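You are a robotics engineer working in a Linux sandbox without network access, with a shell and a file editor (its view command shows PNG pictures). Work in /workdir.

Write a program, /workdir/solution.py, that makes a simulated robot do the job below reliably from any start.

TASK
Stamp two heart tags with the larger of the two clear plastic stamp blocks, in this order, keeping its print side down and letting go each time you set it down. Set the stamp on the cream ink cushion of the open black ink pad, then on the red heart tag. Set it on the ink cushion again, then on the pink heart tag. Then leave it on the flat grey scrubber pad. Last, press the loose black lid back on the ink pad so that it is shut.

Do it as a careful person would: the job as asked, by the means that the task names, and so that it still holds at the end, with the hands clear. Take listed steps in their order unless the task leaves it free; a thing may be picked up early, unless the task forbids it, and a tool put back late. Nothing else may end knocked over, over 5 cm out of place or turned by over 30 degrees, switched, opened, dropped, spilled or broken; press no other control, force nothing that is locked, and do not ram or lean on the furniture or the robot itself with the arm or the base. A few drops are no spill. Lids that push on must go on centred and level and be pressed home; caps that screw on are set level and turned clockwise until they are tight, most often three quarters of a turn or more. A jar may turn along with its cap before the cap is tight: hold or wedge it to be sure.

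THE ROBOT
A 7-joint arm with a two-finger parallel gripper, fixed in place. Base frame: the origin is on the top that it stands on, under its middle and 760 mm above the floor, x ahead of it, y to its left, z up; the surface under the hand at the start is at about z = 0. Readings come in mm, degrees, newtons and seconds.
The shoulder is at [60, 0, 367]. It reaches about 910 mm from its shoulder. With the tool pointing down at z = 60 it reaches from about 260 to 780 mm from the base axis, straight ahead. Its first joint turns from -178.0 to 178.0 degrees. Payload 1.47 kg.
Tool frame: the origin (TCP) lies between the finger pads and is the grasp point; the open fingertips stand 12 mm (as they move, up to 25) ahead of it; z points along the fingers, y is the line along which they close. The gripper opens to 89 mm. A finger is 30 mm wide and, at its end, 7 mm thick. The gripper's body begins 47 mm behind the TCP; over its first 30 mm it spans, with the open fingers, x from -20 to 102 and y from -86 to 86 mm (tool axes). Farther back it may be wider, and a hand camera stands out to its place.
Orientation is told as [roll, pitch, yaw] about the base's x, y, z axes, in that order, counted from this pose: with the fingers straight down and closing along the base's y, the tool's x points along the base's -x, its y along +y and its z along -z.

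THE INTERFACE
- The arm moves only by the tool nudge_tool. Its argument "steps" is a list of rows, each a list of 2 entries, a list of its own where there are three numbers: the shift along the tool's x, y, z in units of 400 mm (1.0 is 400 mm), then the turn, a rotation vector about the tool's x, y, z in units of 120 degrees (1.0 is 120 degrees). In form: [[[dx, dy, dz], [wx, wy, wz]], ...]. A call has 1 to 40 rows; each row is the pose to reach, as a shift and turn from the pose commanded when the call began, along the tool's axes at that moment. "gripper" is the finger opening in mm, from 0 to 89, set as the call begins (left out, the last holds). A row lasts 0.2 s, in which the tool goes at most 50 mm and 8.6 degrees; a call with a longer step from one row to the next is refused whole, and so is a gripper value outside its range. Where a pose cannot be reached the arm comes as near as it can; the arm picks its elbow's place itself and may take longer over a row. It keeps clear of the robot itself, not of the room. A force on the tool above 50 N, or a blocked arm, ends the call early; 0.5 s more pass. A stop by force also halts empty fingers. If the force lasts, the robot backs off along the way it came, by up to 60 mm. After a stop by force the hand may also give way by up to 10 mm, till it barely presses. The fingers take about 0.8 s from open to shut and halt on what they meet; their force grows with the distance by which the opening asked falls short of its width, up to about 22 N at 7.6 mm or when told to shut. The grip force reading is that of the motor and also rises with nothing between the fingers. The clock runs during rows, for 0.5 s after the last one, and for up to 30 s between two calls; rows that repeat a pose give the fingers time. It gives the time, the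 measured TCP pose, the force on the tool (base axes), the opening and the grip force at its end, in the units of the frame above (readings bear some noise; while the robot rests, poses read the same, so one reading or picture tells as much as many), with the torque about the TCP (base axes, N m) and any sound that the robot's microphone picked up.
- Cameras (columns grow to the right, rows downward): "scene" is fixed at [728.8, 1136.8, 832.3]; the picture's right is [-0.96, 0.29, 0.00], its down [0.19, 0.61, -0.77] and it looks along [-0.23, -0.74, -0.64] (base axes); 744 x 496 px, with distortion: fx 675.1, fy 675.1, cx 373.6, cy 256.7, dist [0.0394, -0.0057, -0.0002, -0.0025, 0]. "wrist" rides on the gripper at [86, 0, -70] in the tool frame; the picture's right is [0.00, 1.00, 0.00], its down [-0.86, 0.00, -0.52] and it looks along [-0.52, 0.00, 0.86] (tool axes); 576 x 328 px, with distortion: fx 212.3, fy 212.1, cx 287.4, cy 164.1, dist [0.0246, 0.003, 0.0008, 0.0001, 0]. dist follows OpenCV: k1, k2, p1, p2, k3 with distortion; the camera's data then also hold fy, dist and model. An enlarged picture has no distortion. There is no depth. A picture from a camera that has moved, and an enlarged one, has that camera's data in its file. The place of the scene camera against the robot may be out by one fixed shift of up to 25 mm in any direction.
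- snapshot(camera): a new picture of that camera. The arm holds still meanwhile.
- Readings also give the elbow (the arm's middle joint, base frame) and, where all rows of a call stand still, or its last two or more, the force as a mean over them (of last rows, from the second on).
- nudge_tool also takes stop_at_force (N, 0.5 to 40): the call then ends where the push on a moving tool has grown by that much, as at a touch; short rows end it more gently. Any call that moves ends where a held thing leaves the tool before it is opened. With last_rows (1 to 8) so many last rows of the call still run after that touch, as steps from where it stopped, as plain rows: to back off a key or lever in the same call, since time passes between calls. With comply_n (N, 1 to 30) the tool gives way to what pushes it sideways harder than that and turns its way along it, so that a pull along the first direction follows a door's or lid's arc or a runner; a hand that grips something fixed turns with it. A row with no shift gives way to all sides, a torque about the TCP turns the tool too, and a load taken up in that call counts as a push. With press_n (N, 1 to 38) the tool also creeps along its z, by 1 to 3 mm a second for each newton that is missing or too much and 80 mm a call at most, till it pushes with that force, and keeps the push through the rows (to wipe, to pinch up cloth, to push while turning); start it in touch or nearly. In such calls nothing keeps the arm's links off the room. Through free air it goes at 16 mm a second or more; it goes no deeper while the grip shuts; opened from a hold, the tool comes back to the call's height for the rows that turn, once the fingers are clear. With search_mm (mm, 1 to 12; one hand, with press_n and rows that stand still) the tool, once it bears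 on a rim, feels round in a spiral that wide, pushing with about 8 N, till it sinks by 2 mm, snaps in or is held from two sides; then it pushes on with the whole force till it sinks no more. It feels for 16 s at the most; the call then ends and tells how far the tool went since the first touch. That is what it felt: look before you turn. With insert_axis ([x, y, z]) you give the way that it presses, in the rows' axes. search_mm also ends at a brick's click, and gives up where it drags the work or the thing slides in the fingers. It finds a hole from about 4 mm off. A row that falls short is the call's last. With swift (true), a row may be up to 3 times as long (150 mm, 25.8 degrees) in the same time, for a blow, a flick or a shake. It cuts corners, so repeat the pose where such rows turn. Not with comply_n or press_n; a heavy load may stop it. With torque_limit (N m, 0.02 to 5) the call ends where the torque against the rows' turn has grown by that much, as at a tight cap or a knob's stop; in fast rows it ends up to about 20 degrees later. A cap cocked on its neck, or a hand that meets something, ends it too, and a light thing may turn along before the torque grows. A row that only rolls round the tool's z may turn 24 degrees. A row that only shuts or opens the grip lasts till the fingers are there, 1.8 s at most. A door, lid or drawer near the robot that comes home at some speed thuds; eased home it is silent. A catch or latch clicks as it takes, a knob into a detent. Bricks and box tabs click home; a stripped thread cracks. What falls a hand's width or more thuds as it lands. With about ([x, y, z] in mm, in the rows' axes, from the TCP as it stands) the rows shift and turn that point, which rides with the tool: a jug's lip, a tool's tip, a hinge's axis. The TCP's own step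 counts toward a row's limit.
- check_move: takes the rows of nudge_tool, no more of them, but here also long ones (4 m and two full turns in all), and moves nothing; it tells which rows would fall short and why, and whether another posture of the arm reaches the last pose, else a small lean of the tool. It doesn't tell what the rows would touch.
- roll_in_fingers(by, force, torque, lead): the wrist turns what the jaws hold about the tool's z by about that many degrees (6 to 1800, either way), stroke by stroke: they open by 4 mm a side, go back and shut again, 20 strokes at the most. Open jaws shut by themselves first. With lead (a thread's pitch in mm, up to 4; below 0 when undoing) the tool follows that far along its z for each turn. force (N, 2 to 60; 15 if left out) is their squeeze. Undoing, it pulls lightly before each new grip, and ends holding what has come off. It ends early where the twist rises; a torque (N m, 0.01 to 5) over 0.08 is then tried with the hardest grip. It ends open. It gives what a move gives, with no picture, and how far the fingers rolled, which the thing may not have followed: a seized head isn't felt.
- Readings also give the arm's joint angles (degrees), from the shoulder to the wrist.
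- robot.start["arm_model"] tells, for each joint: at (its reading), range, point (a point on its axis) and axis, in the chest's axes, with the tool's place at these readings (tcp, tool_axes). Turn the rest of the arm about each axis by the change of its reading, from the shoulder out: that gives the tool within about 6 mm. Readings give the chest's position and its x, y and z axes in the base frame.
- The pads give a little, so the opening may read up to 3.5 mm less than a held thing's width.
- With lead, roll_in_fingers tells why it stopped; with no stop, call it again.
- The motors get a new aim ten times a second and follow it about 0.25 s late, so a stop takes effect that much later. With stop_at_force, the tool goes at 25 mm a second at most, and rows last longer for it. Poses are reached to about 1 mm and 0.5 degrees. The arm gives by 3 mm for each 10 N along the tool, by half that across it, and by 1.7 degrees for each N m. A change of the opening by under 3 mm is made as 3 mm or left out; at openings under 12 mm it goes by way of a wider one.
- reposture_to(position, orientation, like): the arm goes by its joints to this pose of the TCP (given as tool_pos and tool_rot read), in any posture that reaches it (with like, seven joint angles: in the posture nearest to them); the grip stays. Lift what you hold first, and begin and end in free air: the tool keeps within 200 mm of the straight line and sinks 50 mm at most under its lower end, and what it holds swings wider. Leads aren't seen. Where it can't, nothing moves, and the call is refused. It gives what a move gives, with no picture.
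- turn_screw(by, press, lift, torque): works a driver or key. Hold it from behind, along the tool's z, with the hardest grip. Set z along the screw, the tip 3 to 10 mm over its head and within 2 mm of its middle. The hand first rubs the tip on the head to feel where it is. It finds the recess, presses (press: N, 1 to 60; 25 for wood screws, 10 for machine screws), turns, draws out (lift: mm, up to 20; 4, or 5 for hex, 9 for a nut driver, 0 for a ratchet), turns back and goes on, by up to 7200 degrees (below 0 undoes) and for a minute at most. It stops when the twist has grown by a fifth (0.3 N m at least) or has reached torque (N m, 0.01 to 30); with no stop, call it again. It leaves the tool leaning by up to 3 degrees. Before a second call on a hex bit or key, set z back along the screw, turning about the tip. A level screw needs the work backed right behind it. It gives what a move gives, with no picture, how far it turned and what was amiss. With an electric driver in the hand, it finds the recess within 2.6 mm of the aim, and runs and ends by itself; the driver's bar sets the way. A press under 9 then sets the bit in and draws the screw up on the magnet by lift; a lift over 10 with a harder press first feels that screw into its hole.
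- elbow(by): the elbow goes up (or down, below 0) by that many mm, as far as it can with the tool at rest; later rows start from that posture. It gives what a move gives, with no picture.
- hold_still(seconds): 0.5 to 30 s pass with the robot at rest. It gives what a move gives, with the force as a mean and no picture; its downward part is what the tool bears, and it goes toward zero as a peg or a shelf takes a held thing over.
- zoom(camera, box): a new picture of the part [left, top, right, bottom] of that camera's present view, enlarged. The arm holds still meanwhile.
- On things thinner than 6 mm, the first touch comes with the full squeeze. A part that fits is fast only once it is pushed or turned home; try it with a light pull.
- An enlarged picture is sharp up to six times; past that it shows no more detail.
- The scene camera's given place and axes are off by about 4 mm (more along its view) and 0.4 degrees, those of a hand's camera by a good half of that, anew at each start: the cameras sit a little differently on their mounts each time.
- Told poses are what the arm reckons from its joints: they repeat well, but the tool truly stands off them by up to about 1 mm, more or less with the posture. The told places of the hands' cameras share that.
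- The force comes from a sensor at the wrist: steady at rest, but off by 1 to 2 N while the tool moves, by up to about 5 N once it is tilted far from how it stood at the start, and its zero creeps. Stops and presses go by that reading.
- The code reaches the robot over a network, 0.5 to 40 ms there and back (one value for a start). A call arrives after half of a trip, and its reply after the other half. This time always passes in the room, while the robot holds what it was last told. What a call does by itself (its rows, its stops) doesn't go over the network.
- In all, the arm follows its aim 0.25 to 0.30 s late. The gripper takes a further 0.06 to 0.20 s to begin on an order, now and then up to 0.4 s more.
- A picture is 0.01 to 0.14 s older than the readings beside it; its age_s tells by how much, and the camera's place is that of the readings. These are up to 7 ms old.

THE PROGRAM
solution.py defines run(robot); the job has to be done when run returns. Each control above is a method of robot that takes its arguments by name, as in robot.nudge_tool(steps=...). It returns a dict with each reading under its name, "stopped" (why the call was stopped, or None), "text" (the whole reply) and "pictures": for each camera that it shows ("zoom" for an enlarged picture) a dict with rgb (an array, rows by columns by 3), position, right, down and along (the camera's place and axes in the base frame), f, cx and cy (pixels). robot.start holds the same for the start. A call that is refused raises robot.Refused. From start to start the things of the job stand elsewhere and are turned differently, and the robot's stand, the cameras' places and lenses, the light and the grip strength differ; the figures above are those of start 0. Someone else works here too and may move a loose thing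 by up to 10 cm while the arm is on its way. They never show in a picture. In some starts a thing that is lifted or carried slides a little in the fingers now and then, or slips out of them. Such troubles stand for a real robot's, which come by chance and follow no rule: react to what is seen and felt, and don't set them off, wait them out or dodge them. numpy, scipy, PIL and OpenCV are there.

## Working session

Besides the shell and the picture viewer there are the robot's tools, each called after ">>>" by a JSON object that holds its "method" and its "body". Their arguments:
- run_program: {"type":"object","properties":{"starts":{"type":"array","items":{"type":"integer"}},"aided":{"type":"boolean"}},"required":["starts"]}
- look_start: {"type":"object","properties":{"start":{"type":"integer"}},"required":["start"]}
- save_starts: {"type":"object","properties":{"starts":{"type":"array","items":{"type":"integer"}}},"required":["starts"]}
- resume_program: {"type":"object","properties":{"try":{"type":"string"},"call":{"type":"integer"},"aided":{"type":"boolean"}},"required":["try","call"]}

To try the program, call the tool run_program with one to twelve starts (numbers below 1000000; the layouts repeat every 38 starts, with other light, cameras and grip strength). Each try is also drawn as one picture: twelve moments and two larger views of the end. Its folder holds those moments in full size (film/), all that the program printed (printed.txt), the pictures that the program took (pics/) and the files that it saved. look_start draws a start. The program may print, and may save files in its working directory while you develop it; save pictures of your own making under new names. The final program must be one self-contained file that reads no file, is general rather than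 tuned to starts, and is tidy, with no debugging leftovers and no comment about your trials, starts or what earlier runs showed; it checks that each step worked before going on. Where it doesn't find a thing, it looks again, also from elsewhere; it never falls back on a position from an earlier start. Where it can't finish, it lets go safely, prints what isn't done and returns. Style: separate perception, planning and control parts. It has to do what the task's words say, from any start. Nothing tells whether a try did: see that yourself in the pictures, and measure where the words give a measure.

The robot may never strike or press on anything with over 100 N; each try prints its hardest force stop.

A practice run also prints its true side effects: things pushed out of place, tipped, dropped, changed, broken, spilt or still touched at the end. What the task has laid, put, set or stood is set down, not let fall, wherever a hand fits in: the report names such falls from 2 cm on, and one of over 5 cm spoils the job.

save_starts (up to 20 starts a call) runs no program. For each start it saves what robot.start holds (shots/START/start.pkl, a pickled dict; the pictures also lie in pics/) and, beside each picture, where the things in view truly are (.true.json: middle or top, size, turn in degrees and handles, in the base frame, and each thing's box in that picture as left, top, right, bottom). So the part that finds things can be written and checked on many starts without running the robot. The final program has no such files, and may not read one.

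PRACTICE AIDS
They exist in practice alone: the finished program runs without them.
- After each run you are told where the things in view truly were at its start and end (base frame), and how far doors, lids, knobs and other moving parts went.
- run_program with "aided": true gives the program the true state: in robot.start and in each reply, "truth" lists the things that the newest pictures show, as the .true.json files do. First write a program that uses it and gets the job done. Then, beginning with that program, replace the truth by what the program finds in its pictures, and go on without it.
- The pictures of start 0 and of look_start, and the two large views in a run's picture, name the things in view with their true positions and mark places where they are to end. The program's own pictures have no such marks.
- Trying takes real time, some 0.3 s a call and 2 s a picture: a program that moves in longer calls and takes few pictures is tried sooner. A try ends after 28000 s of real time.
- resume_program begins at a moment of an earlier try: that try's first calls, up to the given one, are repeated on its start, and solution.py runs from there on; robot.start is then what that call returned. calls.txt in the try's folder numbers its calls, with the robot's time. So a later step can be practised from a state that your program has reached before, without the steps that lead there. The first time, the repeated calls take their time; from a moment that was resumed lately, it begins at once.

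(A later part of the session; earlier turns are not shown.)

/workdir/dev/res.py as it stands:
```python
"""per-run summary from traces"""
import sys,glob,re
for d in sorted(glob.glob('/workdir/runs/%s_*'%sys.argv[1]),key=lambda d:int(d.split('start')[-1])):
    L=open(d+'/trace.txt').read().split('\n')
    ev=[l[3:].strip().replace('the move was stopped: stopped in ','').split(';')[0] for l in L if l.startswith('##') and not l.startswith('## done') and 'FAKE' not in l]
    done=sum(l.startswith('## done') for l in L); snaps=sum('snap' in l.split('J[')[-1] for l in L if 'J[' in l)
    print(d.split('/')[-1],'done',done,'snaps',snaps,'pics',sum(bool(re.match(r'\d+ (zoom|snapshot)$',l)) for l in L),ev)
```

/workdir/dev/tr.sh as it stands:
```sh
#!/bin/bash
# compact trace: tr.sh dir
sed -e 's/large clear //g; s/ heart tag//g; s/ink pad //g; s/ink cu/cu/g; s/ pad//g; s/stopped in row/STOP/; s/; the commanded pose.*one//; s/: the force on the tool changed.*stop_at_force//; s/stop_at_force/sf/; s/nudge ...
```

>>> {"method": "run_program", "body": {"starts": [500,501,502,503,504,505,506,507,508,509,510,511]}}

```text
start 500: the program ran to its end; ended at 193 s after 153 calls; force stops 0; side effects: none; picture: runs/022_start500/film.png
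truly, at the start (base frame, mm): large clear stamp middle [525.0, 180.0, 10.0], turned 36.0 degrees; watermark ink pad middle [559.0, 445.0, 7.0], turned 94.0 degrees; heart tag middle [678.0, 38.0, 3.0], turned -114.0 degrees; heart tag middle [538.0, 254.0, 3.0], turned -135.0 degrees; stamp scrubber middle [238.0, 299.0, 7.0], turned 71.0 degrees; heat tool switch middle [496.0, 32.0, 32.0], turned to -0.0 degrees (shut 0.0, open -22.0); heat tool middle [504.0, -8.0, 32.0], turned -35.0 degrees; right powder box latch middle [676.0, 150.0, 51.0], turned to -0.0 degrees (shut 0.0, open 100.0); craft mat middle [636.0, 71.0, 2.0], turned -135.0 degrees; wire stand middle [557.0, -46.0, 13.0], turned to -0.0 degrees (shut 0.0, open 62.0); powder box lid middle [706.0, 238.0, 55.0], turned -108.0 degrees; cross-lock tweezers middle [471.0, -104.0, 10.0], turned -51.0 degrees; tweezer arm middle [454.0, -96.0, 8.0], turned to -0.0 degrees (shut 0.0, open 4.0); embossing powder box middle [706.0, 238.0, 29.0], turned -108.0 degrees; ink pad lid middle [290.0, 177.0, 6.0], turned -135.0 degrees; heart tag middle [729.0, -93.0, 3.0], turned -126.0 degrees
truly, at the end (base frame, mm): large clear stamp middle [248.0, 295.0, 21.0], turned 77.0 degrees; watermark ink pad middle [556.0, 444.0, 7.0], turned 94.0 degrees; heart tag middle [678.0, 38.0, 3.0], turned -114.0 degrees; heart tag middle [538.0, 254.0, 3.0], turned -135.0 degrees; stamp scrubber middle [247.0, 295.0, 7.0], turned 70.0 degrees; ink pad lid middle [556.0, 444.0, 12.0], turned -86.0 degrees; left powder box latch middle [735.0, 326.0, 51.0], turned to -0.0 degrees (shut 0.0, open 100.0); anti-static powder brush middle [750.0, 562.0, 15.0], turned -135.0 degrees; brush cap middle [773.0, 513.0,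 11.0], turned -136.0 degrees; powder box lid middle [706.0, 238.0, 55.0], turned -108.0 degrees; embossing powder box middle [706.0, 238.0, 29.0], turned -108.0 degrees; teaspoon middle [806.0, 382.0, 7.0], turned -43.0 degrees; right powder box latch middle [676.0, 150.0, 51.0], turned to -0.0 degrees (shut 0.0, open 100.0); powder tray middle [873.0, 428.0, 10.0], turned -49.0 degrees; craft mat middle [636.0, 71.0, 2.0], turned -135.0 degrees; heat tool switch middle [496.0, 32.0, 32.0], turned to -0.0 degrees (shut 0.0, open -22.0)
truly, parts that move: heat tool switch turns from 0 (shut) to -22 (open) degrees: -0 at the start, -0 to -0 on the way, -0 at the end; right powder box latch turns from 0 (shut) to 100 (open) degrees: -0 at the start, -0 to -0 on the way, -0 at the end; wire stand turns from 0 (shut) to 62 (open) degrees: -0 at the start, -0 to -0 on the way, -0 at the end; tweezer arm turns from 0 (shut) to 4 (open) degrees: -0 at the start, -0 to -0 on the way, -0 at the end; left powder box latch turns from 0 (shut) to 100 (open) degrees: -0 at the start, -0 to -0 on the way, -0 at the end
  attempt 1: the move was stopped: stopped in row 16: the held thing left the tool; the commanded pose is now the measured one

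start 501: the program ran to its end; ended at 176 s after 133 calls; force stops 0; side effects: none; picture: runs/022_start501/film.png
truly, at the start (base frame, mm): large clear stamp middle [473.0, 115.0, 10.0], turned 154.0 degrees; watermark ink pad middle [433.0, 428.0, 7.0], turned 156.0 degrees; heart tag middle [643.0, 2.0, 3.0], turned -114.0 degrees; heart tag middle [502.0, 218.0, 3.0], turned -135.0 degrees; stamp scrubber middle [250.0, 347.0, 7.0], turned -162.0 degrees; ink pad lid middle [255.0, 141.0, 6.0], turned -135.0 degrees; heat tool switch middle [460.0, -3.0, 32.0], turned to -0.0 degrees (shut 0.0, open -22.0); heat tool middle [468.0, -43.0, 32.0], turned -35.0 degrees; right powder box latch middle [641.0, 115.0, 51.0], turned to -0.0 degrees (shut 0.0, open 100.0); powder box lid middle [670.0, 203.0, 55.0], turned -108.0 degrees; craft mat middle [601.0, 35.0, 2.0], turned -135.0 degrees; embossing powder box middle [670.0, 203.0, 29.0], turned -108.0 degrees; wire stand middle [522.0, -81.0, 13.0], turned to -0.0 degrees (shut 0.0, open 62.0); left powder box latch middle [699.0, 291.0, 51.0], turned to -0.0 degrees (shut 0.0, open 100.0); cross-lock tweezers middle [436.0, -139.0, 10.0], turned -51.0 degrees; tweezer arm middle [419.0, -131.0, 8.0], turned to -0.0 degrees (shut 0.0, open 4.0)
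truly, at the end (base frame, mm): large clear stamp middle [249.0, 349.0, 21.0], turned -126.0 degrees; watermark ink pad middle [434.0, 427.0, 7.0], turned 156.0 degrees; heart tag middle [643.0, 2.0, 3.0], turned -114.0 degrees; heart tag middle [502.0, 218.0, 3.0], turned -135.0 degrees; stamp scrubber middle [250.0, 347.0, 7.0], turned -162.0 degrees; ink pad lid middle [434.0, 427.0, 12.0], turned 156.0 degrees; left powder box latch middle [699.0, 291.0, 51.0], turned to -0.0 degrees (shut 0.0, open 100.0); anti-static powder brush middle [715.0, 527.0, 15.0], turned -135.0 degrees; brush cap middle [737.0, 477.0, 11.0], turned -136.0 degrees; powder box lid middle [670.0, 203.0, 55.0], turned -108.0 degrees; embossing powder box middle [670.0, 203.0, 29.0], turned -108.0 degrees; right powder box latch middle [641.0, 115.0, 51.0], turned to -0.0 degrees (shut 0.0, open 100.0); teaspoon middle [771.0, 347.0, 7.0], turned -43.0 degrees; powder tray middle [838.0, 393.0, 10.0], turned -49.0 degrees; heat tool switch middle [460.0, -3.0, 32.0], turned to -0.0 degrees (shut 0.0, open -22.0); craft mat middle [601.0, 35.0, 2.0], turned -135.0 degrees
truly, parts that move: heat tool switch turns from 0 (shut) to -22 (open) degrees: -0 at the start, -0 to -0 on the way, -0 at the end; right powder box latch turns from 0 (shut) to 100 (open) degrees: -0 at the start, -0 to -0 on the way, -0 at the end; wire stand turns from 0 (shut) to 62 (open) degrees: -0 at the start, -0 to -0 on the way, -0 at the end; left powder box latch turns from 0 (shut) to 100 (open) degrees: -0 at the start, -0 to -0 on the way, -0 at the end; tweezer arm turns from 0 (shut) to 4 (open) degrees: -0 at the start, -0 to -0 on the way, -0 at the end

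start 502: the program ran to its end; ended at 172 s after 123 calls; force stops 0; side effects: none; picture: runs/022_start502/film.png
truly, at the start (base frame, mm): large clear stamp middle [587.0, 93.0, 10.0], turned -131.0 degrees; watermark ink pad middle [633.0, 475.0, 7.0], turned 90.0 degrees; heart tag middle [678.0, 38.0, 3.0], turned -114.0 degrees; heart tag middle [538.0, 254.0, 3.0], turned -135.0 degrees; stamp scrubber middle [428.0, 451.0, 7.0], turned -25.0 degrees; ink pad lid middle [290.0, 177.0, 6.0], turned -135.0 degrees
truly, at the end (base frame, mm): large clear stamp middle [429.0, 452.0, 21.0], turned -107.0 degrees; watermark ink pad middle [634.0, 476.0, 7.0], turned 90.0 degrees; heart tag middle [538.0, 254.0, 3.0], turned -135.0 degrees; stamp scrubber middle [428.0, 451.0, 7.0], turned -25.0 degrees; ink pad lid middle [634.0, 476.0, 12.0], turned -90.0 degrees; brush cap middle [773.0, 513.0, 11.0], turned -136.0 degrees; anti-static powder brush middle [750.0, 562.0, 15.0], turned -135.0 degrees; left powder box latch middle [735.0, 326.0, 51.0], turned to -0.0 degrees (shut 0.0, open 100.0); teaspoon middle [806.0, 382.0, 7.0], turned -43.0 degrees; powder box lid middle [706.0, 238.0, 55.0], turned -108.0 degrees; embossing powder box middle [706.0, 238.0, 29.0], turned -108.0 degrees; powder tray middle [873.0, 428.0, 10.0], turned -49.0 degrees; scrap paper middle [986.0, 527.0, 0.0], its own corners [[966.0, 615.0, 0.0], [896.0, 537.0, 0.0], [1006.0, 438.0, 0.0], [1076.0, 516.0, 0.0]], 100% lying open; piece of twine middle [960.0, 691.0, 1.0]; craft mat middle [636.0, 71.0, 2.0], turned -135.0 degrees; card front middle [1004.0, 297.0, 0.0], turned -131.0 degrees
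truly, parts that move: heat tool switch turns from 0 (shut) to -22 (open) degrees: -0 at the start, -0 to -0 on the way, -0 at the end; wire stand turns from 0 (shut) to 62 (open) degrees: -0 at the start, -0 to -0 on the way, -0 at the end; right powder box latch turns from 0 (shut) to 100 (open) degrees: -0 at the start, -0 to -0 on the way, -0 at the end; tweezer arm turns from 0 (shut) to 4 (open) degrees: -0 at the start, -0 to -0 on the way, -0 at the end; left powder box latch turns from 0 (shut) to 100 (open) degrees: -0 at the start, -0 to -0 on the way, -0 at the end

start 503: the program ran to its end; ended at 176 s after 129 calls; force stops 0; side effects: none; picture: runs/022_start503/film.png
truly, at the start (base frame, mm): large clear stamp middle [490.0, 95.0, 10.0], turned -90.0 degrees; watermark ink pad middle [488.0, 492.0, 7.0], turned -28.0 degrees; heart tag middle [643.0, 2.0, 3.0], turned -114.0 degrees; heart tag middle [502.0, 218.0, 3.0], turned -135.0 degrees; stamp scrubber middle [397.0, 352.0, 7.0], turned 168.0 degrees; heat tool middle [468.0, -43.0, 32.0], turned -35.0 degrees; heat tool switch middle [460.0, -3.0, 32.0], turned to -0.0 degrees (shut 0.0, open -22.0); wire stand middle [522.0, -81.0, 13.0], turned to -0.0 degrees (shut 0.0, open 62.0); craft mat middle [601.0, 35.0, 2.0], turned -135.0 degrees; right powder box latch middle [641.0, 115.0, 51.0], turned to -0.0 degrees (shut 0.0, open 100.0); cross-lock tweezers middle [436.0, -140.0, 10.0], turned -51.0 degrees; tweezer arm middle [419.0, -132.0, 8.0], turned to -0.0 degrees (shut 0.0, open 4.0); heart tag middle [693.0, -128.0, 3.0], turned -126.0 degrees; gift tag middle [573.0, -240.0, 3.0], turned -143.0 degrees; powder box lid middle [670.0, 203.0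, 55.0], turned -108.0 degrees; gift tag middle [523.0, -269.0, 3.0], turned -129.0 degrees
truly, at the end (base frame, mm): large clear stamp middle [399.0, 353.0, 21.0], turned -57.0 degrees; watermark ink pad middle [489.0, 492.0, 7.0], turned -28.0 degrees; heart tag middle [643.0, 2.0, 3.0], turned -114.0 degrees; heart tag middle [502.0, 218.0, 3.0], turned -135.0 degrees; stamp scrubber middle [397.0, 352.0, 7.0], turned 168.0 degrees; ink pad lid middle [489.0, 492.0, 12.0], turned 153.0 degrees; anti-static powder brush middle [715.0, 526.0, 15.0], turned -135.0 degrees; brush cap middle [737.0, 477.0, 11.0], turned -136.0 degrees; left powder box latch middle [699.0, 291.0, 51.0], turned to -0.0 degrees (shut 0.0, open 100.0); powder box lid middle [670.0, 203.0, 55.0], turned -108.0 degrees; embossing powder box middle [670.0, 203.0, 29.0], turned -108.0 degrees; teaspoon middle [771.0, 346.0, 7.0], turned -43.0 degrees; powder tray middle [838.0, 392.0, 10.0], turned -49.0 degrees; right powder box latch middle [641.0, 115.0, 51.0], turned to -0.0 degrees (shut 0.0, open 100.0)
truly, parts that move: heat tool switch turns from 0 (shut) to -22 (open) degrees: -0 at the start, -0 to -0 on the way, -0 at the end; wire stand turns from 0 (shut) to 62 (open) degrees: -0 at the start, -0 to -0 on the way, -0 at the end; right powder box latch turns from 0 (shut) to 100 (open) degrees: -0 at the start, -0 to -0 on the way, -0 at the end; tweezer arm turns from 0 (shut) to 4 (open) degrees: -0 at the start, -0 to -0 on the way, -0 at the end; left powder box latch turns from 0 (shut) to 100 (open) degrees: -0 at the start, -0 to -0 on the way, -0 at the end

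start 504: the program ran to its end; ended at 224 s after 170 calls; force stops 0; side effects: none; picture: runs/022_start504/film.png
truly, at the start (base frame, mm): large clear stamp middle [508.0, 165.0, 10.0], turned 120.0 degrees; watermark ink pad middle [563.0, 495.0, 7.0], turned 25.0 degrees; heart tag middle [678.0, 38.0, 3.0], turned -114.0 degrees; heart tag middle [538.0, 254.0, 3.0], turned -135.0 degrees; stamp scrubber middle [428.0, 306.0, 7.0], turned -140.0 degrees; ink pad lid middle [290.0, 177.0, 6.0], turned -135.0 degrees; heat tool switch middle [496.0, 32.0, 32.0], turned to -0.0 degrees (shut 0.0, open -22.0); heat tool middle [504.0, -8.0, 32.0], turned -35.0 degrees; right powder box latch middle [676.0, 150.0, 51.0], turned to -0.0 degrees (shut 0.0, open 100.0); craft mat middle [636.0, 71.0, 2.0], turned -135.0 degrees; wire stand middle [557.0, -46.0, 13.0], turned to -0.0 degrees (shut 0.0, open 62.0); cross-lock tweezers middle [471.0, -104.0, 10.0], turned -51.0 degrees; tweezer arm middle [454.0, -96.0, 8.0], turned to -0.0 degrees (shut 0.0, open 4.0); powder box lid middle [706.0, 238.0, 55.0], turned -108.0 degrees; embossing powder box middle [706.0, 238.0, 29.0], turned -108.0 degrees; left powder box latch middle [735.0, 326.0, 51.0], turned to -0.0 degrees (shut 0.0, open 100.0)
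truly, at the end (base frame, mm): large clear stamp middle [429.0, 307.0, 21.0], turned 137.0 degrees; watermark ink pad middle [563.0, 496.0, 7.0], turned 25.0 degrees; heart tag middle [678.0, 37.0, 3.0], turned -114.0 degrees; heart tag middle [538.0, 254.0, 3.0], turned -132.0 degrees; stamp scrubber middle [428.0, 306.0, 7.0], turned -140.0 degrees; ink pad lid middle [563.0, 496.0, 12.0], turned -155.0 degrees; anti-static powder brush middle [750.0, 562.0, 15.0], turned -135.0 degrees; brush cap middle [773.0, 513.0, 11.0], turned -136.0 degrees; left powder box latch middle [735.0, 326.0, 51.0], turned to -0.0 degrees (shut 0.0, open 100.0); powder box lid middle [706.0, 238.0, 55.0], turned -108.0 degrees; embossing powder box middle [706.0, 238.0, 29.0], turned -108.0 degrees; teaspoon middle [806.0, 382.0, 7.0], turned -43.0 degrees; powder tray middle [873.0, 428.0, 10.0], turned -49.0 degrees; right powder box latch middle [676.0, 150.0, 51.0], turned to -0.0 degrees (shut 0.0, open 100.0); scrap paper middle [986.0, 527.0, 0.0], its own corners [[966.0, 615.0, 0.0], [896.0, 537.0, 0.0], [1006.0, 438.0, 0.0], [1076.0, 516.0, 0.0]], 100% lying open
truly, parts that move: heat tool switch turns from 0 (shut) to -22 (open) degrees: -0 at the start, -0 to -0 on the way, -0 at the end; right powder box latch turns from 0 (shut) to 100 (open) degrees: -0 at the start, -0 to -0 on the way, -0 at the end; wire stand turns from 0 (shut) to 62 (open) degrees: -0 at the start, -0 to -0 on the way, -0 at the end; tweezer arm turns from 0 (shut) to 4 (open) degrees: -0 at the start, -0 to -0 on the way, -0 at the end; left powder box latch turns from 0 (shut) to 100 (open) degrees: -0 at the start, -0 to -0 on the way, -0 at the end
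  attempt 1: the large clear stamp has been moved
  attempt 1: the move was stopped: stopped in row 4: the held thing left the tool; the commanded pose is now the measured one
  attempt 1: the move was stopped: stopped in row 30: the held thing left the tool; the commanded pose is now the measured one

start 505: the program ran to its end; ended at 172 s after 128 calls; force stops 0; side effects: none; picture: runs/022_start505/film.png
truly, at the start (base frame, mm): large clear stamp middle [500.0, 74.0, 10.0], turned 142.0 degrees; watermark ink pad middle [295.0, 417.0, 7.0], turned -134.0 degrees; heart tag middle [643.0, 2.0, 3.0], turned -114.0 degrees; heart tag middle [502.0, 218.0, 3.0], turned -135.0 degrees; stamp scrubber middle [438.0, 314.0, 7.0], turned 69.0 degrees; ink pad lid middle [255.0, 141.0, 6.0], turned -135.0 degrees
truly, at the end (base frame, mm): large clear stamp middle [439.0, 314.0, 21.0], turned 137.0 degrees; watermark ink pad middle [296.0, 418.0, 7.0], turned -134.0 degrees; heart tag middle [643.0, 2.0, 3.0], turned -114.0 degrees; heart tag middle [502.0, 218.0, 3.0], turned -135.0 degrees; stamp scrubber middle [438.0, 314.0, 7.0], turned 69.0 degrees; ink pad lid middle [296.0, 418.0, 12.0], turned -134.0 degrees; left powder box latch middle [699.0, 291.0, 51.0], turned to -0.0 degrees (shut 0.0, open 100.0); powder box lid middle [670.0, 203.0, 55.0], turned -108.0 degrees; embossing powder box middle [670.0, 203.0, 29.0], turned -108.0 degrees; anti-static powder brush middle [715.0, 527.0, 15.0], turned -135.0 degrees
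truly, parts that move: heat tool switch turns from 0 (shut) to -22 (open) degrees: -0 at the start, -0 to -0 on the way, -0 at the end; right powder box latch turns from 0 (shut) to 100 (open) degrees: -0 at the start, -0 to -0 on the way, -0 at the end; wire stand turns from 0 (shut) to 62 (open) degrees: -0 at the start, -0 to -0 on the way, -0 at the end; tweezer arm turns from 0 (shut) to 4 (open) degrees: -0 at the start, -0 to -0 on the way, -0 at the end; left powder box latch turns from 0 (shut) to 100 (open) degrees: -0 at the start, -0 to -0 on the way, -0 at the end

start 506: the program ran to its end; ended at 167 s after 141 calls; force stops 0; side effects: none; picture: runs/022_start506/film.png
truly, at the start (base frame, mm): large clear stamp middle [510.0, 194.0, 10.0], turned -30.0 degrees; watermark ink pad middle [448.0, 316.0, 7.0], turned -170.0 degrees; heart tag middle [678.0, 38.0, 3.0], turned -114.0 degrees; heart tag middle [538.0, 254.0, 3.0], turned -135.0 degrees; stamp scrubber middle [424.0, 492.0, 7.0], turned -149.0 degrees; heat tool middle [504.0, -8.0, 32.0], turned -35.0 degrees; heat tool switch middle [496.0, 32.0, 32.0], turned to -0.0 degrees (shut 0.0, open -22.0); wire stand middle [557.0, -46.0, 13.0], turned to -0.0 degrees (shut 0.0, open 62.0); cross-lock tweezers middle [471.0, -104.0, 10.0], turned -51.0 degrees; tweezer arm middle [454.0, -96.0, 8.0], turned to -0.0 degrees (shut 0.0, open 4.0); craft mat middle [636.0, 71.0, 2.0], turned -135.0 degrees; right powder box latch middle [676.0, 150.0, 51.0], turned to -0.0 degrees (shut 0.0, open 100.0); gift tag middle [608.0, -205.0, 3.0], turned -143.0 degrees; gift tag middle [559.0, -233.0, 3.0], turned -129.0 degrees; heart tag middle [729.0, -93.0, 3.0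], turned -126.0 degrees; powder box lid middle [706.0, 238.0, 55.0], turned -108.0 degrees
truly, at the end (base frame, mm): large clear stamp middle [425.0, 494.0, 21.0], turned -28.0 degrees; watermark ink pad middle [449.0, 317.0, 7.0], turned -170.0 degrees; heart tag middle [678.0, 38.0, 3.0], turned -114.0 degrees; heart tag middle [538.0, 253.0, 3.0], turned -135.0 degrees; stamp scrubber middle [424.0, 492.0, 7.0], turned -149.0 degrees; ink pad lid middle [449.0, 317.0, 12.0], turned -170.0 degrees; powder box lid middle [706.0, 238.0, 55.0], turned -108.0 degrees; embossing powder box middle [706.0, 238.0, 29.0], turned -108.0 degrees; right powder box latch middle [676.0, 150.0, 51.0], turned to -0.0 degrees (shut 0.0, open 100.0); left powder box latch middle [735.0, 326.0, 51.0], turned to -0.0 degrees (shut 0.0, open 100.0); heat tool switch middle [496.0, 32.0, 32.0], turned to -0.0 degrees (shut 0.0, open -22.0); craft mat middle [636.0, 71.0, 2.0], turned -135.0 degrees; heat tool middle [504.0, -8.0, 32.0], turned -35.0 degrees; wire stand middle [557.0, -46.0, 13.0], turned to -0.0 degrees (shut 0.0, open 62.0); teaspoon middle [806.0, 382.0, 7.0], turned -43.0 degrees; brush cap middle [773.0, 513.0, 11.0], turned -136.0 degrees
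truly, parts that move: heat tool switch turns from 0 (shut) to -22 (open) degrees: -0 at the start, -0 to -0 on the way, -0 at the end; wire stand turns from 0 (shut) to 62 (open) degrees: -0 at the start, -0 to -0 on the way, -0 at the end; tweezer arm turns from 0 (shut) to 4 (open) degrees: -0 at the start, -0 to -0 on the way, -0 at the end; right powder box latch turns from 0 (shut) to 100 (open) degrees: -0 at the start, -0 to -0 on the way, -0 at the end; left powder box latch turns from 0 (shut) to 100 (open) degrees: -0 at the start, -0 to -0 on the way, -0 at the end

start 507: the program ran to its end; ended at 177 s after 129 calls; force stops 0; side effects: none; picture: runs/022_start507/film.png
truly, at the start (base frame, mm): large clear stamp middle [501.0, 88.0, 10.0], turned -70.0 degrees; watermark ink pad middle [547.0, 491.0, 7.0], turned 84.0 degrees; heart tag middle [643.0, 2.0, 3.0], turned -114.0 degrees; heart tag middle [502.0, 218.0, 3.0], turned -135.0 degrees; stamp scrubber middle [363.0, 456.0, 7.0], turned 42.0 degrees; powder box lid middle [670.0, 203.0, 55.0], turned -108.0 degrees; right powder box latch middle [641.0, 115.0, 51.0], turned to -0.0 degrees (shut 0.0, open 100.0); left powder box latch middle [699.0, 291.0, 51.0], turned to -0.0 degrees (shut 0.0, open 100.0); embossing powder box middle [670.0, 203.0, 29.0], turned -108.0 degrees; ink pad lid middle [255.0, 141.0, 6.0], turned -135.0 degrees; heat tool switch middle [460.0, -3.0, 32.0], turned to -0.0 degrees (shut 0.0, open -22.0); craft mat middle [601.0, 35.0, 2.0], turned -135.0 degrees; heat tool middle [468.0, -43.0, 32.0], turned -35.0 degrees; wire stand middle [522.0, -81.0, 13.0], turned to -0.0 degrees (shut 0.0, open 62.0); teaspoon middle [771.0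, 347.0, 7.0], turned -43.0 degrees; brush cap middle [737.0, 477.0, 11.0], turned -136.0 degrees
truly, at the end (base frame, mm): large clear stamp middle [364.0, 459.0, 21.0], turned -25.0 degrees; watermark ink pad middle [548.0, 491.0, 7.0], turned 84.0 degrees; heart tag middle [643.0, 2.0, 3.0], turned -114.0 degrees; heart tag middle [502.0, 218.0, 3.0], turned -135.0 degrees; stamp scrubber middle [363.0, 456.0, 7.0], turned 42.0 degrees; ink pad lid middle [548.0, 491.0, 12.0], turned -96.0 degrees; anti-static powder brush middle [715.0, 527.0, 15.0], turned -135.0 degrees; brush cap middle [737.0, 477.0, 11.0], turned -136.0 degrees; left powder box latch middle [699.0, 291.0, 51.0], turned to -0.0 degrees (shut 0.0, open 100.0); teaspoon middle [771.0, 347.0, 7.0], turned -43.0 degrees; powder box lid middle [670.0, 203.0, 55.0], turned -108.0 degrees; powder tray middle [838.0, 393.0, 10.0], turned -49.0 degrees; embossing powder box middle [670.0, 203.0, 29.0], turned -108.0 degrees; right powder box latch middle [641.0, 115.0, 51.0], turned to -0.0 degrees (shut 0.0, open 100.0); scrap paper middle [951.0, 492.0, 0.0], its own corners [[931.0, 580.0, 0.0], [861.0, 502.0, 0.0], [971.0, 403.0, 0.0], [1041.0, 481.0, 0.0]], 100% lying open; piece of twine middle [925.0, 656.0, 1.0]
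truly, parts that move: right powder box latch turns from 0 (shut) to 100 (open) degrees: -0 at the start, -0 to -0 on the way, -0 at the end; left powder box latch turns from 0 (shut) to 100 (open) degrees: -0 at the start, -0 to -0 on the way, -0 at the end; heat tool switch turns from 0 (shut) to -22 (open) degrees: -0 at the start, -0 to -0 on the way, -0 at the end; wire stand turns from 0 (shut) to 62 (open) degrees: -0 at the start, -0 to -0 on the way, -0 at the end; tweezer arm turns from 0 (shut) to 4 (open) degrees: -0 at the start, -0 to -0 on the way, -0 at the end

start 508: the program ran to its end; ended at 177 s after 128 calls; force stops 0; side effects: none; picture: runs/022_start508/film.png
truly, at the start (base frame, mm): large clear stamp middle [568.0, 144.0, 10.0], turned 142.0 degrees; watermark ink pad middle [526.0, 478.0, 7.0], turned 110.0 degrees; heart tag middle [678.0, 38.0, 3.0], turned -114.0 degrees; heart tag middle [538.0, 254.0, 3.0], turned -135.0 degrees; stamp scrubber middle [329.0, 354.0, 7.0], turned 105.0 degrees; heat tool middle [504.0, -8.0, 32.0], turned -35.0 degrees; wire stand middle [557.0, -46.0, 13.0], turned to -0.0 degrees (shut 0.0, open 62.0); cross-lock tweezers middle [471.0, -104.0, 10.0], turned -51.0 degrees; tweezer arm middle [454.0, -96.0, 8.0], turned to -0.0 degrees (shut 0.0, open 4.0); heat tool switch middle [496.0, 32.0, 32.0], turned to -0.0 degrees (shut 0.0, open -22.0); gift tag middle [608.0, -205.0, 3.0], turned -143.0 degrees; gift tag middle [559.0, -233.0, 3.0], turned -129.0 degrees; craft mat middle [636.0, 71.0, 2.0], turned -135.0 degrees; heat tool cord middle [364.0, -227.0, 8.0]; heart tag middle [729.0, -93.0, 3.0], turned -126.0 degrees; joy stamp middle [693.0, -269.0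, 12.0], turned -130.0 degrees
truly, at the end (base frame, mm): large clear stamp middle [331.0, 356.0, 21.0], turned 176.0 degrees; watermark ink pad middle [525.0, 479.0, 7.0], turned 110.0 degrees; heart tag middle [678.0, 37.0, 3.0], turned -114.0 degrees; heart tag middle [538.0, 254.0, 3.0], turned -135.0 degrees; stamp scrubber middle [329.0, 354.0, 7.0], turned 105.0 degrees; ink pad lid middle [525.0, 479.0, 12.0], turned -70.0 degrees; anti-static powder brush middle [750.0, 562.0, 15.0], turned -135.0 degrees; left powder box latch middle [735.0, 326.0, 51.0], turned to -0.0 degrees (shut 0.0, open 100.0); brush cap middle [773.0, 513.0, 11.0], turned -136.0 degrees; powder box lid middle [706.0, 238.0, 55.0], turned -108.0 degrees; embossing powder box middle [706.0, 238.0, 29.0], turned -108.0 degrees; teaspoon middle [806.0, 382.0, 7.0], turned -43.0 degrees; right powder box latch middle [676.0, 150.0, 51.0], turned to -0.0 degrees (shut 0.0, open 100.0); powder tray middle [873.0, 428.0, 10.0], turned -49.0 degrees; craft mat middle [636.0, 71.0, 2.0], turned -135.0 degrees
truly, parts that move: wire stand turns from 0 (shut) to 62 (open) degrees: -0 at the start, -0 to -0 on the way, -0 at the end; tweezer arm turns from 0 (shut) to 4 (open) degrees: -0 at the start, -0 to -0 on the way, -0 at the end; heat tool switch turns from 0 (shut) to -22 (open) degrees: -0 at the start, -0 to -0 on the way, -0 at the end; right powder box latch turns from 0 (shut) to 100 (open) degrees: -0 at the start, -0 to -0 on the way, -0 at the end; left powder box latch turns from 0 (shut) to 100 (open) degrees: -0 at the start, -0 to -0 on the way, -0 at the end

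start 509: the program ran to its end; ended at 173 s after 127 calls; force stops 0; side effects: none; picture: runs/022_start509/film.png
truly, at the start (base frame, mm): large clear stamp middle [609.0, 71.0, 10.0], turned 85.0 degrees; watermark ink pad middle [520.0, 388.0, 7.0], turned -99.0 degrees; heart tag middle [678.0, 38.0, 3.0], turned -114.0 degrees; heart tag middle [538.0, 253.0, 3.0], turned -135.0 degrees; stamp scrubber middle [308.0, 363.0, 7.0], turned 91.0 degrees; heat tool middle [504.0, -8.0, 32.0], turned -35.0 degrees; heat tool switch middle [496.0, 32.0, 32.0], turned to -0.0 degrees (shut 0.0, open -22.0); wire stand middle [557.0, -46.0, 13.0], turned to -0.0 degrees (shut 0.0, open 62.0); cross-lock tweezers middle [471.0, -104.0, 10.0], turned -51.0 degrees; tweezer arm middle [454.0, -96.0, 8.0], turned to -0.0 degrees (shut 0.0, open 4.0); craft mat middle [636.0, 71.0, 2.0], turned -135.0 degrees; gift tag middle [608.0, -205.0, 3.0], turned -143.0 degrees; right powder box latch middle [676.0, 150.0, 51.0], turned to -0.0 degrees (shut 0.0, open 100.0); gift tag middle [559.0, -233.0, 3.0], turned -129.0 degrees; heart tag middle [729.0, -93.0, 3.0], turned -126.0 degrees; heat tool cord middle [364.0, -227.0, 8.0]
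truly, at the end (base frame, mm): large clear stamp middle [308.0, 365.0, 21.0], turned 133.0 degrees; watermark ink pad middle [521.0, 388.0, 7.0], turned -99.0 degrees; heart tag middle [678.0, 38.0, 3.0], turned -114.0 degrees; heart tag middle [538.0, 253.0, 3.0], turned -135.0 degrees; stamp scrubber middle [308.0, 363.0, 7.0], turned 91.0 degrees; ink pad lid middle [521.0, 388.0, 12.0], turned -99.0 degrees; left powder box latch middle [735.0, 326.0, 51.0], turned to -0.0 degrees (shut 0.0, open 100.0); powder box lid middle [706.0, 238.0, 55.0], turned -108.0 degrees; embossing powder box middle [706.0, 238.0, 29.0], turned -108.0 degrees; right powder box latch middle [676.0, 150.0, 51.0], turned to -0.0 degrees (shut 0.0, open 100.0); brush cap middle [773.0, 512.0, 11.0], turned -136.0 degrees; anti-static powder brush middle [750.0, 562.0, 15.0], turned -135.0 degrees; teaspoon middle [806.0, 382.0, 7.0], turned -43.0 degrees; craft mat middle [636.0, 71.0, 2.0], turned -135.0 degrees; heat tool switch middle [496.0, 32.0, 32.0], turned to -0.0 degrees (shut 0.0, open -22.0); powder tray middle [873.0, 428.0, 10.0], turned -49.0 degrees
truly, parts that move: heat tool switch turns from 0 (shut) to -22 (open) degrees: -0 at the start, -0 to -0 on the way, -0 at the end; wire stand turns from 0 (shut) to 62 (open) degrees: -0 at the start, -0 to -0 on the way, -0 at the end; tweezer arm turns from 0 (shut) to 4 (open) degrees: -0 at the start, -0 to -0 on the way, -0 at the end; right powder box latch turns from 0 (shut) to 100 (open) degrees: -0 at the start, -0 to -0 on the way, -0 at the end; left powder box latch turns from 0 (shut) to 100 (open) degrees: -0 at the start, -0 to -0 on the way, -0 at the end

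start 510: the program ran to its end; ended at 174 s after 132 calls; force stops 0; side effects: none; picture: runs/022_start510/film.png
truly, at the start (base frame, mm): large clear stamp middle [518.0, 96.0, 10.0], turned 23.0 degrees; watermark ink pad middle [407.0, 350.0, 7.0], turned -110.0 degrees; heart tag middle [643.0, 2.0, 3.0], turned -114.0 degrees; heart tag middle [502.0, 218.0, 3.0], turned -135.0 degrees; stamp scrubber middle [185.0, 243.0, 7.0], turned -160.0 degrees; heat tool middle [468.0, -43.0, 32.0], turned -35.0 degrees; heat tool switch middle [460.0, -3.0, 32.0], turned to -0.0 degrees (shut 0.0, open -22.0); wire stand middle [522.0, -81.0, 13.0], turned to -0.0 degrees (shut 0.0, open 62.0); cross-lock tweezers middle [436.0, -139.0, 10.0], turned -51.0 degrees; craft mat middle [601.0, 35.0, 2.0], turned -135.0 degrees; tweezer arm middle [419.0, -131.0, 8.0], turned to -0.0 degrees (shut 0.0, open 4.0); right powder box latch middle [641.0, 115.0, 51.0], turned to -0.0 degrees (shut 0.0, open 100.0); heart tag middle [693.0, -128.0, 3.0], turned -126.0 degrees; gift tag middle [573.0, -240.0, 3.0], turned -143.0 degrees; gift tag middle [523.0, -269.0, 3.0], turned -129.0 degrees; powder box lid middle [670.0, 203.0, 55.0], turned -108.0 degrees
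truly, at the end (base frame, mm): large clear stamp middle [187.0, 245.0, 21.0], turned 74.0 degrees; watermark ink pad middle [407.0, 350.0, 7.0], turned -110.0 degrees; heart tag middle [643.0, 2.0, 3.0], turned -114.0 degrees; heart tag middle [502.0, 218.0, 3.0], turned -135.0 degrees; stamp scrubber middle [185.0, 243.0, 7.0], turned -160.0 degrees; ink pad lid middle [407.0, 350.0, 12.0], turned -110.0 degrees; left powder box latch middle [699.0, 291.0, 51.0], turned to -0.0 degrees (shut 0.0, open 100.0); powder box lid middle [670.0, 203.0, 55.0], turned -108.0 degrees; embossing powder box middle [670.0, 203.0, 29.0], turned -108.0 degrees; right powder box latch middle [641.0, 115.0, 51.0], turned to -0.0 degrees (shut 0.0, open 100.0); heat tool switch middle [460.0, -3.0, 32.0], turned to -0.0 degrees (shut 0.0, open -22.0); craft mat middle [601.0, 35.0, 2.0], turned -135.0 degrees; teaspoon middle [771.0, 347.0, 7.0], turned -43.0 degrees; heat tool middle [468.0, -43.0, 32.0], turned -35.0 degrees
truly, parts that move: heat tool switch turns from 0 (shut) to -22 (open) degrees: -0 at the start, -0 to -0 on the way, -0 at the end; wire stand turns from 0 (shut) to 62 (open) degrees: -0 at the start, -0 to -0 on the way, -0 at the end; tweezer arm turns from 0 (shut) to 4 (open) degrees: -0 at the start, -0 to -0 on the way, -0 at the end; right powder box latch turns from 0 (shut) to 100 (open) degrees: -0 at the start, -0 to -0 on the way, -0 at the end; left powder box latch turns from 0 (shut) to 100 (open) degrees: -0 at the start, -0 to -0 on the way, -0 at the end

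start 511: the program ran to its end; ended at 182 s after 145 calls; force stops 0; side effects: none; picture: runs/022_start511/film.png
truly, at the start (base frame, mm): large clear stamp middle [481.0, 197.0, 10.0], turned -123.0 degrees; watermark ink pad middle [647.0, 472.0, 7.0], turned -125.0 degrees; heart tag middle [678.0, 38.0, 3.0], turned -114.0 degrees; heart tag middle [538.0, 253.0, 3.0], turned -135.0 degrees; stamp scrubber middle [466.0, 496.0, 7.0], turned 46.0 degrees; heat tool switch middle [496.0, 32.0, 32.0], turned to -0.0 degrees (shut 0.0, open -22.0); right powder box latch middle [676.0, 150.0, 51.0], turned to -0.0 degrees (shut 0.0, open 100.0); heat tool middle [504.0, -8.0, 32.0], turned -35.0 degrees; craft mat middle [636.0, 71.0, 2.0], turned -135.0 degrees; powder box lid middle [706.0, 238.0, 55.0], turned -108.0 degrees; wire stand middle [557.0, -46.0, 13.0], turned to -0.0 degrees (shut 0.0, open 62.0); embossing powder box middle [706.0, 238.0, 29.0], turned -108.0 degrees; cross-lock tweezers middle [471.0, -104.0, 10.0], turned -51.0 degrees; ink pad lid middle [290.0, 177.0, 6.0], turned -135.0 degrees; tweezer arm middle [454.0, -96.0, 8.0], turned to -0.0 degrees (shut 0.0, open 4.0); left powder box latch middle [735.0, 326.0, 51.0], turned to -0.0 degrees (shut 0.0, open 100.0)
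truly, at the end (base frame, mm): large clear stamp middle [468.0, 497.0, 21.0], turned -108.0 degrees; watermark ink pad middle [648.0, 473.0, 7.0], turned -125.0 degrees; heart tag middle [678.0, 38.0, 3.0], turned -114.0 degrees; heart tag middle [538.0, 253.0, 3.0], turned -135.0 degrees; stamp scrubber middle [466.0, 496.0, 7.0], turned 46.0 degrees; ink pad lid middle [648.0, 473.0, 12.0], turned -125.0 degrees; brush cap middle [773.0, 512.0, 11.0], turned -136.0 degrees; anti-static powder brush middle [750.0, 562.0, 15.0], turned -135.0 degrees; left powder box latch middle [735.0, 326.0, 51.0], turned to -0.0 degrees (shut 0.0, open 100.0); teaspoon middle [806.0, 382.0, 7.0], turned -43.0 degrees; powder box lid middle [706.0, 238.0, 55.0], turned -108.0 degrees; powder tray middle [873.0, 428.0, 10.0], turned -49.0 degrees; embossing powder box middle [706.0, 238.0, 29.0], turned -108.0 degrees; right powder box latch middle [676.0, 150.0, 51.0], turned to -0.0 degrees (shut 0.0, open 100.0); craft mat middle [636.0, 71.0, 2.0], turned -135.0 degrees
truly, parts that move: heat tool switch turns from 0 (shut) to -22 (open) degrees: -0 at the start, -0 to -0 on the way, -0 at the end; right powder box latch turns from 0 (shut) to 100 (open) degrees: -0 at the start, -0 to -0 on the way, -0 at the end; wire stand turns from 0 (shut) to 62 (open) degrees: -0 at the start, -0 to -0 on the way, -0 at the end; tweezer arm turns from 0 (shut) to 4 (open) degrees: -0 at the start, -0 to -0 on the way, -0 at the end; left powder box latch turns from 0 (shut) to 100 (open) degrees: -0 at the start, -0 to -0 on the way, -0 at the end
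```

```bash
cd /workdir; python3 dev/res.py 022; for d in runs/022_*; do echo -n "$(basename $d): "; grep CARRY $d/trace.txt | awk '{printf "%s ",$3}'; echo; done; dev/tr.sh 022_start500 150 | grep -n -B4 -A26 "attempt 1" | cut -c1-150
```

```text
022_start500 done 7 snaps 1 pics 67 ['attempt 1: row 16: the held thing left the tool']
022_start501 done 7 snaps 1 pics 55 []
022_start502 done 7 snaps 1 pics 48 []
022_start503 done 7 snaps 1 pics 53 []
022_start504 done 7 snaps 1 pics 69 ['attempt 1: the large clear stamp has been moved', 'attempt 1: row 4: the held thing left the tool', 'attempt 1: row 30: the held thing left the tool']
022_start505 done 7 snaps 1 pics 53 []
022_start506 done 7 snaps 1 pics 67 []
022_start507 done 7 snaps 1 pics 53 []
022_start508 done 7 snaps 1 pics 52 []
022_start509 done 7 snaps 1 pics 48 []
022_start510 done 7 snaps 1 pics 53 []
022_start511 done 7 snaps 1 pics 67 []
022_start500: 30 30 31 30 30 30 31 
022_start501: 30 30 31 30 30 31 
022_start502: 30 30 30 30 30 30 
022_start503: 30 30 30 30 30 30 30 
022_start504: 30 30 30 30 30 30 30 30 
022_start505: 30 30 31 30 30 31 
022_start506: 30 30 30 30 30 30 
022_start507: 30 30 30 30 30 30 
022_start508: 30 30 31 30 30 31 
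022_start509: 30 30 30 30 30 30 
022_start510: 30 30 31 30 30 31 
022_start511: 30 30 31 30 30 31 
102-89 t107.6 rows4 {'sf': 6.0} -> [561.6 444.9 38.3] [-0.1 0.0 -147.9] F[0.5 0.1 0.1] g77.5/0 J[37 63 6 67 -7 49 13] 
103-90 t109.5 rows5 {'gripper': 50.0} -> [561.6 444.9 38.4] [-0.1 0.0 -147.9] F[0.4 -0.2 0.5] g59.8/23 J[37 63 6 67 -7 49 13] 
104- CARRY maxfoot 30
105-91 t113.3 rows16 -> [492.7 240.8 53.5] [0.2 -0.2 -160.9] F[0.3 0.0 0.2] g49.6/0 J[25 34 3 121 -5 24 13] STOP 16: the held thing left the tool 
106:## attempt 1: the move was stopped: STOP 16: the held thing left the tool
107-92 t115.5 rows5 {'gripper': 89.0} -> [492.7 240.9 53.5] [0.2 -0.2 -160.9] F[0.2 0.0 0.3] g88.7/0 J[25 34 3 121 -5 24 13] 
108-93 t116.8 rows4 -> [492.1 240.6 134.9] [0.2 -0.2 -160.9] F[0.2 -0.4 0.3] g88.7/0 J[24 22 5 122 -3 35 12] 
109-94 t118.8 rows5 {'gripper': 78.0} -> [492.7 240.8 135.1] [0.2 -0.1 -160.9] F[0.3 -0.4 0.5] g77.5/0 J[24 22 5 122 -3 35 12] 
110- plan_grasp stamp[470.4 290.2 f3.0 y2.6 s0.00] pink[539.7 257.2 f3.0 y229.0 s0.93] -> (25.11,0)
111-95 t120.6 rows6 -> [469.9 290.6 96.0] [0.1 -0.2 -155.0] F[0.1 -0.1 0.3] g77.5/0 J[28 28 6 120 -6 30 14] 
112- measure stamp [470.4 290.2] 50.00 14.00 -> stamp[499.8 247.0 f14.0 y-1.1 s0.45]
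113- measure stamp [470.4 220.2] 50.00 3.00 -> stamp[494.4 240.6 f3.0 y1.1 s0.70]
114- measure stamp [470.4 220.2] 50.00 14.00 -> stamp[495.6 242.4 f14.0 y2.2 s0.49]
115- plan_grasp stamp[494.4 240.6 f3.0 y1.1 s0.70] pink[539.7 257.2 f3.0 y229.0 s0.93] -> (23.62,0)
116-100 t123.2 rows6 -> [495.1 240.1 96.3] [-0.1 0.1 -156.2] F[0.1 -0.1 0.5] g77.5/0 J[23 27 5 122 -5 29 8] 
117- measure stamp [494.4 240.6] 30.00 3.00 -> stamp[494.4 241.8 f3.0 y1.1 s0.78]
118-102 t124.7 rows4 -> [494.7 242.0 60.9] [-0.1 0.1 -156.2] F[0.3 -0.1 0.3] g77.5/0 J[24 33 4 121 -5 25 9] 
119-103 t125.8 rows3 -> [494.4 241.6 47.2] [-0.1 0.1 -156.7] F[0.1 -0.3 0.5] g77.5/0 J[24 35 4 121 -6 23 10] 
120- measure stamp [494.4 241.8] 30.00 3.00 -> stamp[493.2 241.2 f3.0 y1.1 s0.75]
121-105 t127.8 rows4 {'sf': 6.0} -> [494.1 241.6 25.6] [-0.1 0.1 -156.7] F[0.4 0.0 0.1] g77.5/0 J[24 38 3 120 -6 21 10] 
122-106 t129.7 rows5 {'gripper': 50.0} -> [494.2 241.7 25.8] [0.1 -0.3 -156.7] F[0.3 -0.1 1.0] g59.8/23 J[24 38 3 119 -6 22 10] 
123- CARRY maxfoot 30
124-107 t131.1 rows4 -> [493.3 238.4 53.3] [0.2 -0.1 -157.5] F[0.4 -0.2 -0.2] g59.8/23 J[24 34 4 121 -5 24 10] 
125- measure pink [539.7 257.2] 30.00 3.00 -> pink[537.0 253.6 f3.0 y226.0 s0.90]
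126-109 t132.5 rows4 -> [536.6 253.3 52.8] [-0.3 -0.2 -157.4] F[0.3 -0.5 -0.2] g59.8/22 J[23 39 4 110 -5 30 8] 
127-110 t135.8 rows19 {'sf': 3.0} -> [536.9 253.2 26.5] [-0.3 -0.2 -157.5] F[0.1 -0.5 0.8] g59.8/22 J[23 43 4 109 -5 27 9] STOP 12: the force on the t
128-111 t137.8 rows5 {'gripper': 78.0} -> [536.9 253.2 26.5] [-0.3 -0.2 -157.5] F[0.3 -0.4 0.4] g77.9/0 J[23 43 4 109 -5 27 9] 
129-112 t139.3 rows5 -> [536.3 252.8 96.7] [-0.3 -0.2 -157.5] F[0.7 -0.5 0.2] g77.9/0 J[22 33 5 111 -4 34 8] 
130- measure stamp [537.1 253.4] 30.00 3.30 -> stamp[536.5 253.4 f3.3 y0.0 s0.78]
131- measure pink [537.0 253.6] 30.00 3.00 -> pink[536.4 253.9 f3.0 y229.0 s0.91]
132-## done: set the stamp on the pink
```

```bash
cd /workdir; dev/tr.sh 022_start500 150 | grep -n "scrubber" | cut -c1-130; dev/tr.sh 022_start500 150 | sed -n '146,175p' | cut -c1-140;  dev/tr.sh 022_start511 150 | grep -c "measure stamp"; dev/tr.sh 022_start511 150 | sed -n '1,40p' | grep -v rows | cut -c1-100
```

```text
28: measure scrubber [848.6 400.2] 20.00 0.00 -> scrubber[850.4 400.5 f0.0 y110.0 s0.37]
30: measure scrubber [239.1 304.4] 20.00 0.00 -> scrubber[239.7 304.4 f0.0 y70.0 s0.98]
133: plan_grasp stamp[536.5 253.4 f3.3 y0.0 s0.78] scrubber[239.7 304.4 f0.0 y70.0 s0.98] -> (22.50,0)
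143: measure scrubber [239.7 304.4] 30.00 0.00 -> scrubber[238.8 299.9 f0.0 y70.0 s0.94]
149: measure scrubber [238.8 299.9] 30.00 0.00 -> scrubber[239.4 300.5 f0.0 y70.0 s0.94]
150:## done: set the stamp on the scrubber
126 t158.5 rows5 {'gripper': 78.0} -> [238.6 299.7 36.7] [0.1 0.0 -125.9] F[0.8 -0.3 0.4] g77.9/0 J[49 23 5 150 -20 6 20] 
127 t160.0 rows5 -> [238.9 299.8 106.8] [0.1 0.0 -125.9] F[0.6 0.0 0.2] g77.9/0 J[39 7 18 153 -7 19 10] 
 measure stamp [238.8 299.9] 30.00 14.00 -> stamp[238.8 299.3 f14.0 y31.1 s0.74]
 measure scrubber [238.8 299.9] 30.00 0.00 -> scrubber[239.4 300.5 f0.0 y70.0 s0.94]
## done: set the stamp on the scrubber
130 t162.2 rows5 {'gripper': 83.0} -> [239.0 299.8 106.6] [0.1 0.0 -125.9] F[0.7 0.0 0.3] g83.0/0 J[39 7 18 153 -7 19 10] 
 plan_grasp lid[290.6 177.1 f0.0 y44.7 s0.82] cushion[559.8 445.2 f1.0 y94.1 s0.74] -> (44.67,4)
131 t164.4 rows8 -> [290.5 177.3 93.2] [-0.1 3.7 -134.9] F[0.7 -0.4 0.0] g83.0/0 J[28 2 9 167 2 6 -9] 
 measure lid [290.6 177.1] 30.00 0.00 -> lid[290.4 177.0 f0.7 y44.7 s0.83]
133 t165.9 rows4 -> [290.9 176.6 59.0] [-0.1 4.2 -135.4] F[0.8 -0.3 -0.2] g83.0/0 J[33 12 1 166 -5 -3 -3] 
134 t167.1 rows3 -> [290.4 177.2 44.1] [0.4 4.1 -135.4] F[0.6 -0.3 -0.3] g83.0/0 J[37 17 -1 165 -4 -7 -3] 
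135 t168.2 rows3 -> [290.5 177.1 44.1] [-0.1 4.1 -135.4] F[0.6 -0.1 0.1] g83.0/0 J[35 17 0 165 -5 -7 -3] 
 measure lid [290.4 177.0] 30.00 0.73 -> lid[290.6 177.0 f1.5 y44.7 s0.84]
137 t170.1 rows4 {'sf': 6.0} -> [289.7 177.0 24.3] [-0.1 4.1 -135.4] F[0.4 -0.3 0.0] g83.0/0 J[36 23 0 164 -4 -11 -4] 
138 t172.1 rows5 {'gripper': 50.0} -> [291.6 177.9 28.8] [-0.7 4.4 -135.5] F[1.0 -1.5 12.8] g64.9/25 J[33 22 1 164 -6 -10 -4] 
 CARRY maxfoot 31
139 t177.0 rows22 -> [561.0 392.3 51.6] [0.1 3.7 -85.9] F[0.3 -0.5 0.0] g64.9/25 J[24 54 16 84 -15 40 -48] 
 held lid[561.2 390.5 f23.6 y94.1 s0.00] -> lid[561.9 390.1 f25.5 y94.0 t-0.1,-2.4 s0.98]
 measure cushion [559.8 445.2] 30.00 0.95 -> cushion[559.9 445.2 f1.8 y94.1 s0.95]
142 t179.0 rows5 -> [558.9 447.9 52.1] [0.0 4.5 -85.4] F[0.6 -0.5 -0.4] g64.9/25 J[29 61 16 73 -15 45 -46] 
143 t180.2 rows3 -> [559.6 447.1 47.0] [0.0 4.5 -85.9] F[0.7 -0.3 0.3] g64.9/25 J[29 61 16 72 -15 45 -46] 
144 t181.3 rows3 -> [559.6 447.1 47.0] [0.0 4.5 -85.9] F[0.6 -0.3 0.3] g64.9/25 J[29 61 16 72 -15 45 -46] 
145 t182.5 rows3 -> [558.4 447.1 45.9] [-0.4 4.1 -85.4] F[0.6 -0.4 -0.1] g64.9/25 J[29 62 16 72 -15 46 -46] 
146 t186.2 rows20 {'sf': 11.0} -> [559.5 447.7 35.2] [-0.7 4.2 -85.4] F[0.7 0.0 1.5] g64.9/25 J[29 63 16 70 -15 46 -47] STOP 16: the force o
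147 t188.1 rows5 {'gripper': 83.0} -> [558.1 446.5 34.5] [0.0 4.1 -85.4] F[0.4 -0.5 0.0] g83.0/0 J[29 63 16 72 -15 44 -46] 
148 t189.7 rows5 -> [558.2 446.5 104.1] [0.0 4.1 -85.3] F[0.5 -0.1 0.3] g83.0/0 J[28 54 17 74 -14 50 -46] 
 measure lid [560.0 445.7] 30.00 7.64 -> lid[557.0 444.4 f7.1 y94.0 s0.83]
 measure cushion [559.9 445.2] 30.00 1.84 -> cushion[398.8 284.1 f1.8 y-6.0 s0.00]
## done: shut the ink
152 t192.0 rows5 {'gripper': 89.0} -> [558.2 446.5 103.9] [0.0 4.1 -85.4] F[0.5 -0.1 0.3] g88.7/0 J[28 55 17 74 -14 50 -46] 
25
 measure stamp [578.3 45.6] 50.00 14.00 -> stamp[593.3 65.4 f14.0 y21.4 s0.41]
 measure stamp [648.3 45.6] 50.00 14.00 -> stamp[678.9 82.8 f14.0 y21.4 s0.42]
 measure stamp [578.3 115.6] 50.00 14.00 -> stamp[550.7 74.2 f14.0 y21.4 s0.41]
 measure stamp [508.3 -24.4] 50.00 14.00 -> stamp[491.5 -70.6 f14.0 y23.6 s0.40]
 measure stamp [508.3 115.6] 50.00 14.00 -> stamp[550.3 91.6 f14.0 y23.6 s0.41]
 measure stamp [648.3 115.6] 50.00 14.00 -> stamp[679.5 83.2 f14.0 y21.4 s0.42]
 measure stamp [508.3 -94.4] 50.00 14.00 -> stamp[491.5 -70.4 f14.0 y23.6 s0.42]
 measure stamp [718.3 115.6] 50.00 14.00 -> stamp[679.3 83.2 f14.0 y21.4 s0.41]
 measure stamp [508.3 185.6] 50.00 3.00 -> stamp[481.3 197.6 f3.0 y10.5 s0.58]
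 measure stamp [508.3 185.6] 50.00 14.00 -> stamp[481.9 195.8 f14.0 y11.6 s0.50]
 measure lid [296.3 174.6] 20.00 0.00 -> lid[289.7 179.0 f-0.1 y44.9 s0.71]
 measure red [680.3 39.6] 20.00 3.00 -> red[676.1 37.5 f3.0 y249.0 s0.91]
 measure pink [536.3 255.6] 20.00 3.00 -> pink[536.6 254.4 f3.0 y229.0 s0.93]
 measure cushion [648.1 471.7] 20.00 0.00 -> cushion[646.8 474.4 f-5.2 y54.4 s0.89]
 measure scrubber [468.1 495.7] 20.00 0.00 -> scrubber[467.2 494.8 f0.0 y45.5 s0.97]
 measure lid [289.8 178.9] 30.00 0.00 -> lid[289.0 178.2 f-1.8 y44.9 s0.80]
 measure lid [289.0 178.2] 30.00 -1.76 -> lid[288.6 176.5 f-1.7 y44.9 s0.82]
 measure lid [288.6 176.5] 30.00 -1.70 -> lid[289.8 174.8 f-1.8 y44.8 s0.82]
 camera_shift (arr,arr,arr) (lid[289.0 178.2 f-1.8 y44.9 s0.80],lid[288.6 176.5 f-1.7 y44.9 s0.82],l
## done: find the things
 plan_grasp stamp[481.3 197.6 f3.0 y10.5 s0.58] cushion[646.7 471.8 f0.0 y54.4 s0.89] -> (33.00,15)
 measure stamp [481.3 197.6] 30.00 3.00 -> stamp[480.7 195.8 f3.0 y11.6 s0.77]
 measure stamp [480.7 195.8] 30.00 3.00 -> stamp[480.1 195.2 f3.0 y11.6 s0.77]
 CARRY maxfoot 30
 measure cushion [646.7 471.8] 30.00 0.00 -> cushion[647.2 471.6 f1.0 y54.3 s0.83]
```

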